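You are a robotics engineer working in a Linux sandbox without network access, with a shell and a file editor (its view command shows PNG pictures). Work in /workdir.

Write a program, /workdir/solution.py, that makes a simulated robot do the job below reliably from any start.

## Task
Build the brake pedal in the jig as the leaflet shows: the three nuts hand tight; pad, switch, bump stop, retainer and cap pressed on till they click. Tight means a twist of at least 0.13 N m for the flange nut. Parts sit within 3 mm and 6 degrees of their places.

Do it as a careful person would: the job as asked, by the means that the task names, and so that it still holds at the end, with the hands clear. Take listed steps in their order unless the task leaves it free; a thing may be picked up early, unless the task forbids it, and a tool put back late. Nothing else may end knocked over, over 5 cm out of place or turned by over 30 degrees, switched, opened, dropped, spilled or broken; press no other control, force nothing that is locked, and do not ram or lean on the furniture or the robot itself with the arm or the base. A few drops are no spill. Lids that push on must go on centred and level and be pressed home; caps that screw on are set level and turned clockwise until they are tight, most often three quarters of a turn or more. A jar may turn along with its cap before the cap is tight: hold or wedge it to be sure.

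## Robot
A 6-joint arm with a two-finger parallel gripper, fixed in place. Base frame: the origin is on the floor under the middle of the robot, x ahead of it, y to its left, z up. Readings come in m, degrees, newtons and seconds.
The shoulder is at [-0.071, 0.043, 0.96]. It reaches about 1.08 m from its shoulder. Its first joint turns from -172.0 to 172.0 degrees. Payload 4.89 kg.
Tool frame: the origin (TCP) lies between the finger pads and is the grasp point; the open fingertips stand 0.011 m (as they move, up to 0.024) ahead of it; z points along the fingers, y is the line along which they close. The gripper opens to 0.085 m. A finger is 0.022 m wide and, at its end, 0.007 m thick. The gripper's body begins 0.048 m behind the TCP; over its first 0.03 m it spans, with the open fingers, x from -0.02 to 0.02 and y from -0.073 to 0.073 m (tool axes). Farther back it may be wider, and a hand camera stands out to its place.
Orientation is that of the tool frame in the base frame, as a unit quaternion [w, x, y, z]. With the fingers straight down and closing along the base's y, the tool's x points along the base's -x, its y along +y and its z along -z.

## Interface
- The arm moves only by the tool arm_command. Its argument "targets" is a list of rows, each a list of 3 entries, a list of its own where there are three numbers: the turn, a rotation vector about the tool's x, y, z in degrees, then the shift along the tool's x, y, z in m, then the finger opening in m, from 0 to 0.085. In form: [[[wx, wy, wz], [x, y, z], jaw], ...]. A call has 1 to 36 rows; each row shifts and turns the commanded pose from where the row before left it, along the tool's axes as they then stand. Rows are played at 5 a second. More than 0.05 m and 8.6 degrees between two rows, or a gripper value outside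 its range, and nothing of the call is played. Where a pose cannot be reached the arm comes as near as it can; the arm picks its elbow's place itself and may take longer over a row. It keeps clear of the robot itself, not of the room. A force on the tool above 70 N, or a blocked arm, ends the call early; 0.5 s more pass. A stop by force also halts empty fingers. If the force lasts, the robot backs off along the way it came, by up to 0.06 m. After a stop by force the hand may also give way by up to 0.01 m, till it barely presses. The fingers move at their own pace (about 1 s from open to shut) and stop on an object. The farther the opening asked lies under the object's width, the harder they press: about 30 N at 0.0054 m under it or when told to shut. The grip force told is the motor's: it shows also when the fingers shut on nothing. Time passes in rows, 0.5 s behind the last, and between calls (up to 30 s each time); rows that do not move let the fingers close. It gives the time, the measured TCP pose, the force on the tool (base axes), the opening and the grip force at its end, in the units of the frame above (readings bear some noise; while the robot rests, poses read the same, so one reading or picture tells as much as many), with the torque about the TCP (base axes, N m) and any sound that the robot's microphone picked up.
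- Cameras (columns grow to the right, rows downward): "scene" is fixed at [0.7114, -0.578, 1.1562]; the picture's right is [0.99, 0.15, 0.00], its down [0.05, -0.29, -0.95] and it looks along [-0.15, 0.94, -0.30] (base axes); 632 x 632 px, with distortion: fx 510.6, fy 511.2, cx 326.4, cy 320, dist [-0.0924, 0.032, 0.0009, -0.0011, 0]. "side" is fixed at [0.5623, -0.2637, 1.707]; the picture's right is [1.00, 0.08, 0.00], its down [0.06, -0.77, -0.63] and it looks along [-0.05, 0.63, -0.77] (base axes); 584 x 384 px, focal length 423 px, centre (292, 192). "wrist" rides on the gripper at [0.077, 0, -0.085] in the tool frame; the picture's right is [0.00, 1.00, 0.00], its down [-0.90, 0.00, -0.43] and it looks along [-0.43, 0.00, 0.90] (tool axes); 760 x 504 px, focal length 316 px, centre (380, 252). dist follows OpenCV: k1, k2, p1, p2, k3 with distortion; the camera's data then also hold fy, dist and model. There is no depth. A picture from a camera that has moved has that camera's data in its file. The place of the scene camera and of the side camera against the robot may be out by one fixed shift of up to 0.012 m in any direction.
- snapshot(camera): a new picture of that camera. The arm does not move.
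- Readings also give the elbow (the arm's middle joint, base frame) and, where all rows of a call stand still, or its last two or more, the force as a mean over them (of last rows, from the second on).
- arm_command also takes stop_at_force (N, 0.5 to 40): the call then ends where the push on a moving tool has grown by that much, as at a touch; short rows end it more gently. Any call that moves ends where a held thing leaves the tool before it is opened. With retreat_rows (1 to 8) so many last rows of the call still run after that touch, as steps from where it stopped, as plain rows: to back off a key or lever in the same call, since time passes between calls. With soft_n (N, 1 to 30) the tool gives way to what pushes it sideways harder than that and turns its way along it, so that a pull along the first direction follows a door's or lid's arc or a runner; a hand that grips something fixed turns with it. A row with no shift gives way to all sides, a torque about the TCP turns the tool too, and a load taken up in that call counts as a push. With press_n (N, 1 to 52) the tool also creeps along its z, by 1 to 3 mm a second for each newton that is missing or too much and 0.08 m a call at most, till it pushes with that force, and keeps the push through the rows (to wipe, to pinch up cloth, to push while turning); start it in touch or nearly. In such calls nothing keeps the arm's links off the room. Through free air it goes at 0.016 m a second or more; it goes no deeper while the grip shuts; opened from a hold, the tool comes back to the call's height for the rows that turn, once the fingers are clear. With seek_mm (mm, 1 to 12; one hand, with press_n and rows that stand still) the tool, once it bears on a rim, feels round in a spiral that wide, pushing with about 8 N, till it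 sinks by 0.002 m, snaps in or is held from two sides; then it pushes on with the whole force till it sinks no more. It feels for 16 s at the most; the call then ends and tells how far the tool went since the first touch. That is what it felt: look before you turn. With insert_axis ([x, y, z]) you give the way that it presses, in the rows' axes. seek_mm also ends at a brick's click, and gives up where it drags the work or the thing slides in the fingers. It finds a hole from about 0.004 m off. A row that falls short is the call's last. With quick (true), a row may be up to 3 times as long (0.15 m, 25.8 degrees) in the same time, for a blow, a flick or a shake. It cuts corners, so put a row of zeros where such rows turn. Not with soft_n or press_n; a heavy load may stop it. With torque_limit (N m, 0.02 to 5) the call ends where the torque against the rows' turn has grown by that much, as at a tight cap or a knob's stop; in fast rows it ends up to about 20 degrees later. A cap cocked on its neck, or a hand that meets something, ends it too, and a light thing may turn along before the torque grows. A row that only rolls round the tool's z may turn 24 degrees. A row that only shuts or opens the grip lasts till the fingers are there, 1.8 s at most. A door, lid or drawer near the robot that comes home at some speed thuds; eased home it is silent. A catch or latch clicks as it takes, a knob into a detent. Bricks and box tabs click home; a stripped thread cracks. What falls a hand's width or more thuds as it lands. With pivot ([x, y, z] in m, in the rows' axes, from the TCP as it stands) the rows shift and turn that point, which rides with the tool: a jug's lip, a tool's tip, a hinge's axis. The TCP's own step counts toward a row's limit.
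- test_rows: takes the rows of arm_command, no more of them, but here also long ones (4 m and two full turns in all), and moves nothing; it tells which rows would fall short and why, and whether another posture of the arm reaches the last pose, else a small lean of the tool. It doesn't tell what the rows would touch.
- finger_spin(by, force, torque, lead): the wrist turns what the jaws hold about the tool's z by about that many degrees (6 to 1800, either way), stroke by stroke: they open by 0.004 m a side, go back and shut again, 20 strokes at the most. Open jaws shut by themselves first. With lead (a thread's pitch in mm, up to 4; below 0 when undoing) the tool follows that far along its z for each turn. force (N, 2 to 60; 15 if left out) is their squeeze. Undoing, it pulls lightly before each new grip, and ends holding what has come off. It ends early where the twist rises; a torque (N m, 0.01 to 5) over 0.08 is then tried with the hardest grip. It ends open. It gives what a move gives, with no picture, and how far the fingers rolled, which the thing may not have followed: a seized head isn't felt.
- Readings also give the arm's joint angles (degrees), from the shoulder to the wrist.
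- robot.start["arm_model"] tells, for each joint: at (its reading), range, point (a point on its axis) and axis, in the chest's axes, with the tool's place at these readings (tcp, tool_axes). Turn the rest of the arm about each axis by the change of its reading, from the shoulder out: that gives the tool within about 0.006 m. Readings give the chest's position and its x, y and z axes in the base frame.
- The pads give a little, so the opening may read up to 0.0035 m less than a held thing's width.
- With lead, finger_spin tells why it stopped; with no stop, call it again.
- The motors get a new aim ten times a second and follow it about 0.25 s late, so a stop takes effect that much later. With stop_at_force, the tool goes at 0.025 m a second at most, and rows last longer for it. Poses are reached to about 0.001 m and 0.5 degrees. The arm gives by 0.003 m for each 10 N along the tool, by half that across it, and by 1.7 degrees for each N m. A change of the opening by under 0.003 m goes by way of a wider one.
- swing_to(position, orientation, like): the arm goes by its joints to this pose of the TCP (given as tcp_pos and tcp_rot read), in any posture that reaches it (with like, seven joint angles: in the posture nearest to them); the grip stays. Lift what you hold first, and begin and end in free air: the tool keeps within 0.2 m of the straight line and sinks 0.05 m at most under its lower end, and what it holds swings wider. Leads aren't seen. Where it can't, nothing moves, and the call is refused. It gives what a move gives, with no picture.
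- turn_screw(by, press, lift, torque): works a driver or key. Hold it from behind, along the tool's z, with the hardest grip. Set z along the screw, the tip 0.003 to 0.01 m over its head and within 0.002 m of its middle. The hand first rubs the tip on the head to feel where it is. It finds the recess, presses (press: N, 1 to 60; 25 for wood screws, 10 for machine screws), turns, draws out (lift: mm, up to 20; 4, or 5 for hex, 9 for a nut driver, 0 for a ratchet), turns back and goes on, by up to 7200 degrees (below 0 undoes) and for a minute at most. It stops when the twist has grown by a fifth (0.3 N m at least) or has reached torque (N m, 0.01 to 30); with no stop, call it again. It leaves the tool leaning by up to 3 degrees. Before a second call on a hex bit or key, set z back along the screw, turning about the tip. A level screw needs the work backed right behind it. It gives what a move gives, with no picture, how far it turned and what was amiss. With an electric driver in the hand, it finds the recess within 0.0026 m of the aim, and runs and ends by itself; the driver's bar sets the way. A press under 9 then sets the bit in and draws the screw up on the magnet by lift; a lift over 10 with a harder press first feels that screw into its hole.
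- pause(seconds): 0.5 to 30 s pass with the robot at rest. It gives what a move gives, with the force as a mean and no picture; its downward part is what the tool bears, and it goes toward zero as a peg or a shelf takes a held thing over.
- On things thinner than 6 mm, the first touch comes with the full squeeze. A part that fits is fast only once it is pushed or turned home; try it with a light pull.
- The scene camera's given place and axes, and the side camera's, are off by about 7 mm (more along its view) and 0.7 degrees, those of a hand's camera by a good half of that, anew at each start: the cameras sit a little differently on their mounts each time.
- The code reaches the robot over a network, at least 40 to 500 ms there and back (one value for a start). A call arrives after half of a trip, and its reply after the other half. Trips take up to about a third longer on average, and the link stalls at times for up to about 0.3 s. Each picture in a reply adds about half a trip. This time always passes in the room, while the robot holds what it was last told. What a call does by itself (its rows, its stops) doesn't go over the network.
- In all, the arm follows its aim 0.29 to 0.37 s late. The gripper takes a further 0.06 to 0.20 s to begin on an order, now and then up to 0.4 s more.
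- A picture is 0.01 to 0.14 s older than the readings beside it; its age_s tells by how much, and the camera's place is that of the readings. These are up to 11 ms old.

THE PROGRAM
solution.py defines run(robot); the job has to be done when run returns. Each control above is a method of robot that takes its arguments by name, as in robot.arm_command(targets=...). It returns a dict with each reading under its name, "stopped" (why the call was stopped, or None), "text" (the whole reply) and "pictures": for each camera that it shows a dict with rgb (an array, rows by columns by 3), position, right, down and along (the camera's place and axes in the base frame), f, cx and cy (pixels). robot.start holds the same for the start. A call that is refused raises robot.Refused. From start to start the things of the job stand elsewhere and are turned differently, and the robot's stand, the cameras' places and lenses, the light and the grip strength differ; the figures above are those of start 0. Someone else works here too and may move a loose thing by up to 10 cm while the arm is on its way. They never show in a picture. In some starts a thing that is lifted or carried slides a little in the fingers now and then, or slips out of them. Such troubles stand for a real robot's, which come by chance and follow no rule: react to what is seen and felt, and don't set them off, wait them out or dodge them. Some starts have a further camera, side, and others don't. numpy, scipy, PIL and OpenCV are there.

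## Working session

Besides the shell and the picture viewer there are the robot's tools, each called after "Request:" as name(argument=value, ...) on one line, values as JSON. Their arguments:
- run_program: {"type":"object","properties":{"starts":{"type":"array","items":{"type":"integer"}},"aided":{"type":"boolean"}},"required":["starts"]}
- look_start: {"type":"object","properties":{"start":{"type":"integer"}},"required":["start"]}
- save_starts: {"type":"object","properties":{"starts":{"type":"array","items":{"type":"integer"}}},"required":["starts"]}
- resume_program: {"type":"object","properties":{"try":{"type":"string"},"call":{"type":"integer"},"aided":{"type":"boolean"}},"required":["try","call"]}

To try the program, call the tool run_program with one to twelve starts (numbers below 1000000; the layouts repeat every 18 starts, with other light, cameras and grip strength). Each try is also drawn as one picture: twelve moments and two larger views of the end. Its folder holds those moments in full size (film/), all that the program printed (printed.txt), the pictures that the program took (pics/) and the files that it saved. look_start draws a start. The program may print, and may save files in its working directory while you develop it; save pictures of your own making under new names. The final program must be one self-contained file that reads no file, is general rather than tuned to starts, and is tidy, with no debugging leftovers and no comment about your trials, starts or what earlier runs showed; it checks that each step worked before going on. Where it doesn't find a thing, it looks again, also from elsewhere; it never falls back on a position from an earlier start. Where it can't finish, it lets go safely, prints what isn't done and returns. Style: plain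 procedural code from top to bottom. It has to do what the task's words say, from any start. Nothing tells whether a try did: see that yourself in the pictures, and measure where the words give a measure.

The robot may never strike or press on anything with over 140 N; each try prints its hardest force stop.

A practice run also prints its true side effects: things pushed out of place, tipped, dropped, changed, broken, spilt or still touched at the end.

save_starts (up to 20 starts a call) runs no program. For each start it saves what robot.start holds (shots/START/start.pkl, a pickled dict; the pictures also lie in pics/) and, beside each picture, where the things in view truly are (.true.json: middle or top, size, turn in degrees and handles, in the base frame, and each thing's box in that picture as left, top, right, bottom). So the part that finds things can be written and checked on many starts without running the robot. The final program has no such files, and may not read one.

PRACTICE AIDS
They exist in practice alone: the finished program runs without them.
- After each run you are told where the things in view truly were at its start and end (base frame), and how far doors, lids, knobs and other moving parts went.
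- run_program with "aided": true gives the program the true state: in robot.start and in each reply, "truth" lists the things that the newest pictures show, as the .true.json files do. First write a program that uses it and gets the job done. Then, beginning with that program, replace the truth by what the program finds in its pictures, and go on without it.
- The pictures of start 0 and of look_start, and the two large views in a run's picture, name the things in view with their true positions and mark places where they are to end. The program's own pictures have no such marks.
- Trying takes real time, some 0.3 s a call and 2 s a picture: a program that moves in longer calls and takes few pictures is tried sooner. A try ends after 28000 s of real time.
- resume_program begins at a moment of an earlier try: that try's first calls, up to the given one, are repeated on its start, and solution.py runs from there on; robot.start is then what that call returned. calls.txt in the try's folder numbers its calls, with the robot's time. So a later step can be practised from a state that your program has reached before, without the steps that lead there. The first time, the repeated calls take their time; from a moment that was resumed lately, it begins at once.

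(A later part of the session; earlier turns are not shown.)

View /workdir/m.png

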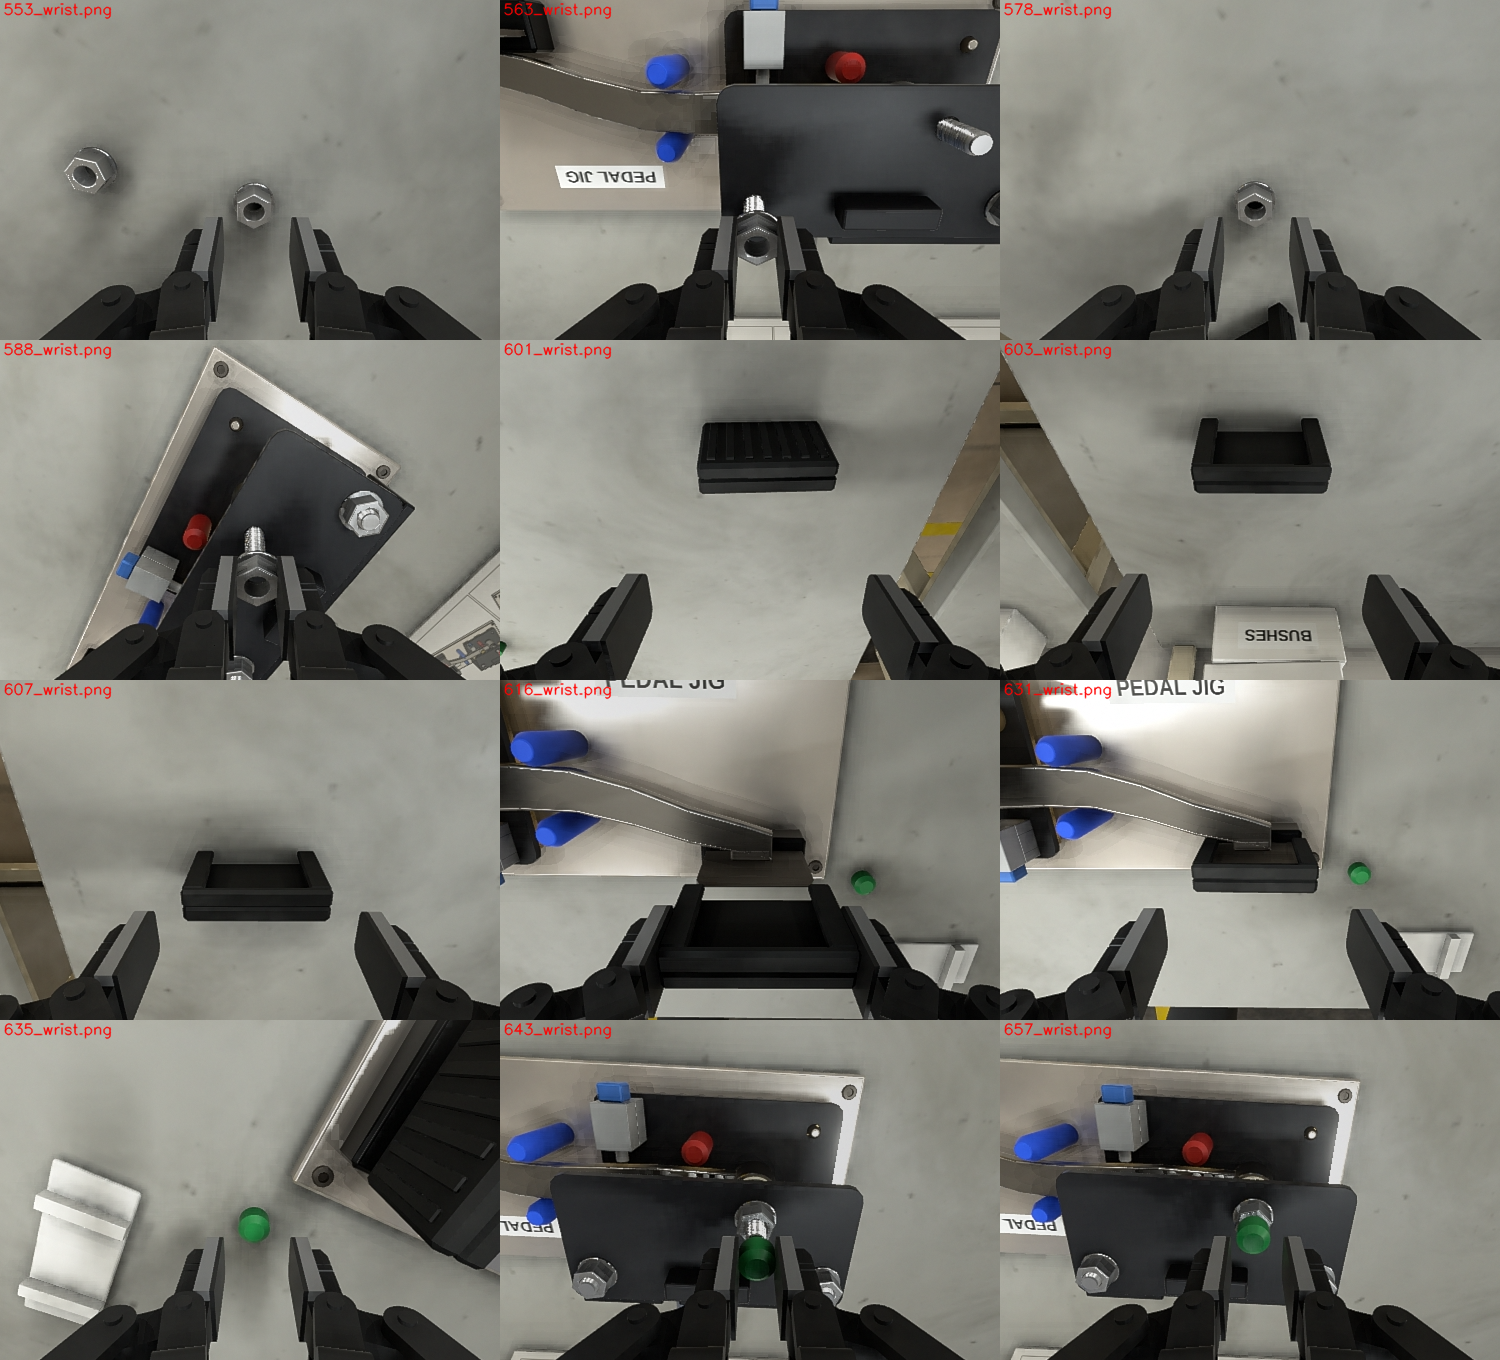

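```bash
cd /workdir/dev && python - <<'E'
import pickle,numpy as np
out=pickle.load(open('/tmp/endtruth.pkl','rb'))
R=lambda a:np.array([[np.cos(a),np.sin(a)],[-np.sin(a),np.cos(a)]])
rows=[]
for d,by in out:
    p,h=by['ribbed pad'],by['pedal housing']
    if abs(p['centre'][2]-0.8)<0.002:
        yaw=np.radians(round(h['yaw']/45)*45)
        rows.append(R(yaw)@(np.array(p['centre'][:2])-h['centre'][:2])*1000)
new=[(120,-193),(119,-192),(122,-192),(121,-191),(122,-192),(122,-192),(119,-195),(122,-192),(121,-193),(121,-193),(120,-192),(121,-192),(119,-194),(122,-193),(121,-192),(121,-192),(120,-193),(119,-194),(122,-192),(118,-194),(120,-193),(120,-193),(120,-192)]
rows2=[R(np.radians(-45))@np.array(n,float) for n in new]+[R(np.radians(-90))@np.array([-51.,-221])]
for r in (rows,rows2):
    r=np.array(r);print(len(r),r.mean(0).round(2),r.std(0).round(2),np.sort(r[:,1]).round(1))
E
sed -n 233,262p ../solution.py | cut -c1-200
```

```text
20 [221.46 -51.44] [0.61 1.11] [-53.7 -53.  -53.  -52.3 -52.3 -52.3 -52.3 -51.6 -51.6 -51.6 -51.  -50.9
 -50.9 -50.9 -50.9 -50.2 -50.2 -50.2 -50.2 -49.5]
24 [221.43 -51.  ] [0.64 1.31] [-53.7 -53.7 -53.  -53.  -51.6 -51.6 -51.6 -51.6 -51.6 -51.  -50.9 -50.9
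 -50.9 -50.9 -50.2 -50.2 -50.2 -50.2 -49.5 -49.5 -49.5 -49.5 -49.5 -49.5]

PIVOT, LEFT_STUD, RIGHT_STUD = (0, 0), (-40, 39), (88, 39)
PEG, BLADE, ARM_PIN = (37, -23.1), (83.1, -37), (50, 0)
JIG_PINS = [(-37, -35), (27, 41.1)]
RAIL_TOP = 22

JIG = ([box(-68.4, 298.7, -69.1, 83.5, 0, 12, spacing=4), box(213.7, 279, -58, -31.2, 12, 31.8, spacing=2.5)]
       + [box(x - 13.3, x + 13.3, -46.5, 60.4, 12, 21.6, spacing=3) for x in (-36.9, 27.2, 87.2)]
       + [pin(4, RAIL_TOP, 33, 2.6, 4, pose(*at)) for at in JIG_PINS]
       + [pin(7.9, 12, 61.8, 5, 6.5, pose(137, y)) for y in (-21.9, 20.2)]
       + [tube(2.5, 5, 11.5, 12.2, pose(x, y)) for x in (-60, 291) for y in (-59, 74)])

HOUSING = ([slab(rectangle(-55, 105, -52.8, 61.3, 8), 0, 6, [(*at, 4.35) for at in JIG_PINS], spacing=2.5),
            slab([(-54.6, 0), (104.8, 0), (104.8, 59.6), (55.4, 59.6), (55.4, 29), (44.3, 29), (44.3, 59.6),
                  (-54.6, 59.6)], -68, -61.3, at=UPRIGHT, spacing=2.5),
            turned([(0, 6), (5.9, 6), (5.9, 59.7), (4.8, 61), (4.8, 90.1), (4.05, 90.9), (0, 90.9)]),
            pin(3.8, 6, 21, 2, 2.5, pose(*PEG)),
            slab([(-3, 6), (3, 6), (3, 14.5), (1.3, 19), (-1.3, 19), (-3, 14.5)], -6, 6, at=pose(*BLADE) @ UPRIGHT)]
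           + [turned([(0, 6), (4.8, 6), (4.8, 60.7), (4.8, 81.3), (4.05, 82), (0, 82)], pose(*at))
              for at in (LEFT_STUD, RIGHT_STUD)]
           + [tube(3.2, 6.6, 61, 68.3, pose(x, 0, 33.2) @ ALONG_Y) for x in (-37.3, 87)]
           + [slab([(37.5, 6), (61.3, 6), (61.3, 39.8)], -1.4, 1.4, at=pose(x, 0, 0, 90) @ UPRIGHT, spacing=3)
              for x in (-15.6, 70.7)])

ARM_OUTLINE = [(12, -10), (60, -11.7), (120, -10.3), (150, -11.4), (180, -18.7), (210, -29.1), (256, -38.7),
               (256, -24.4), (210, -10.7), (180, 1), (150, 9.4), (120, 11.6), (60, 11.8), (12, 10.3)]
ARM = [tube(9.35, 14.9, 0, 25.7), slab(ARM_OUTLINE, 8.8, 17, spacing=3), pin(4, 17, 36.8, 2.4, 2.6, pose(*ARM_PIN)),
       slab([(-44, 0), (-40, 0), (-40, 42), (-41.3, 46), (-42.7, 46), (-44, 42)], 216.3, 277.2,
            at=pose(yaw=90) @ UPRIGHT, spacing=2.5),
       box(233, 256, -40, -34, 8.8, 15)]
```

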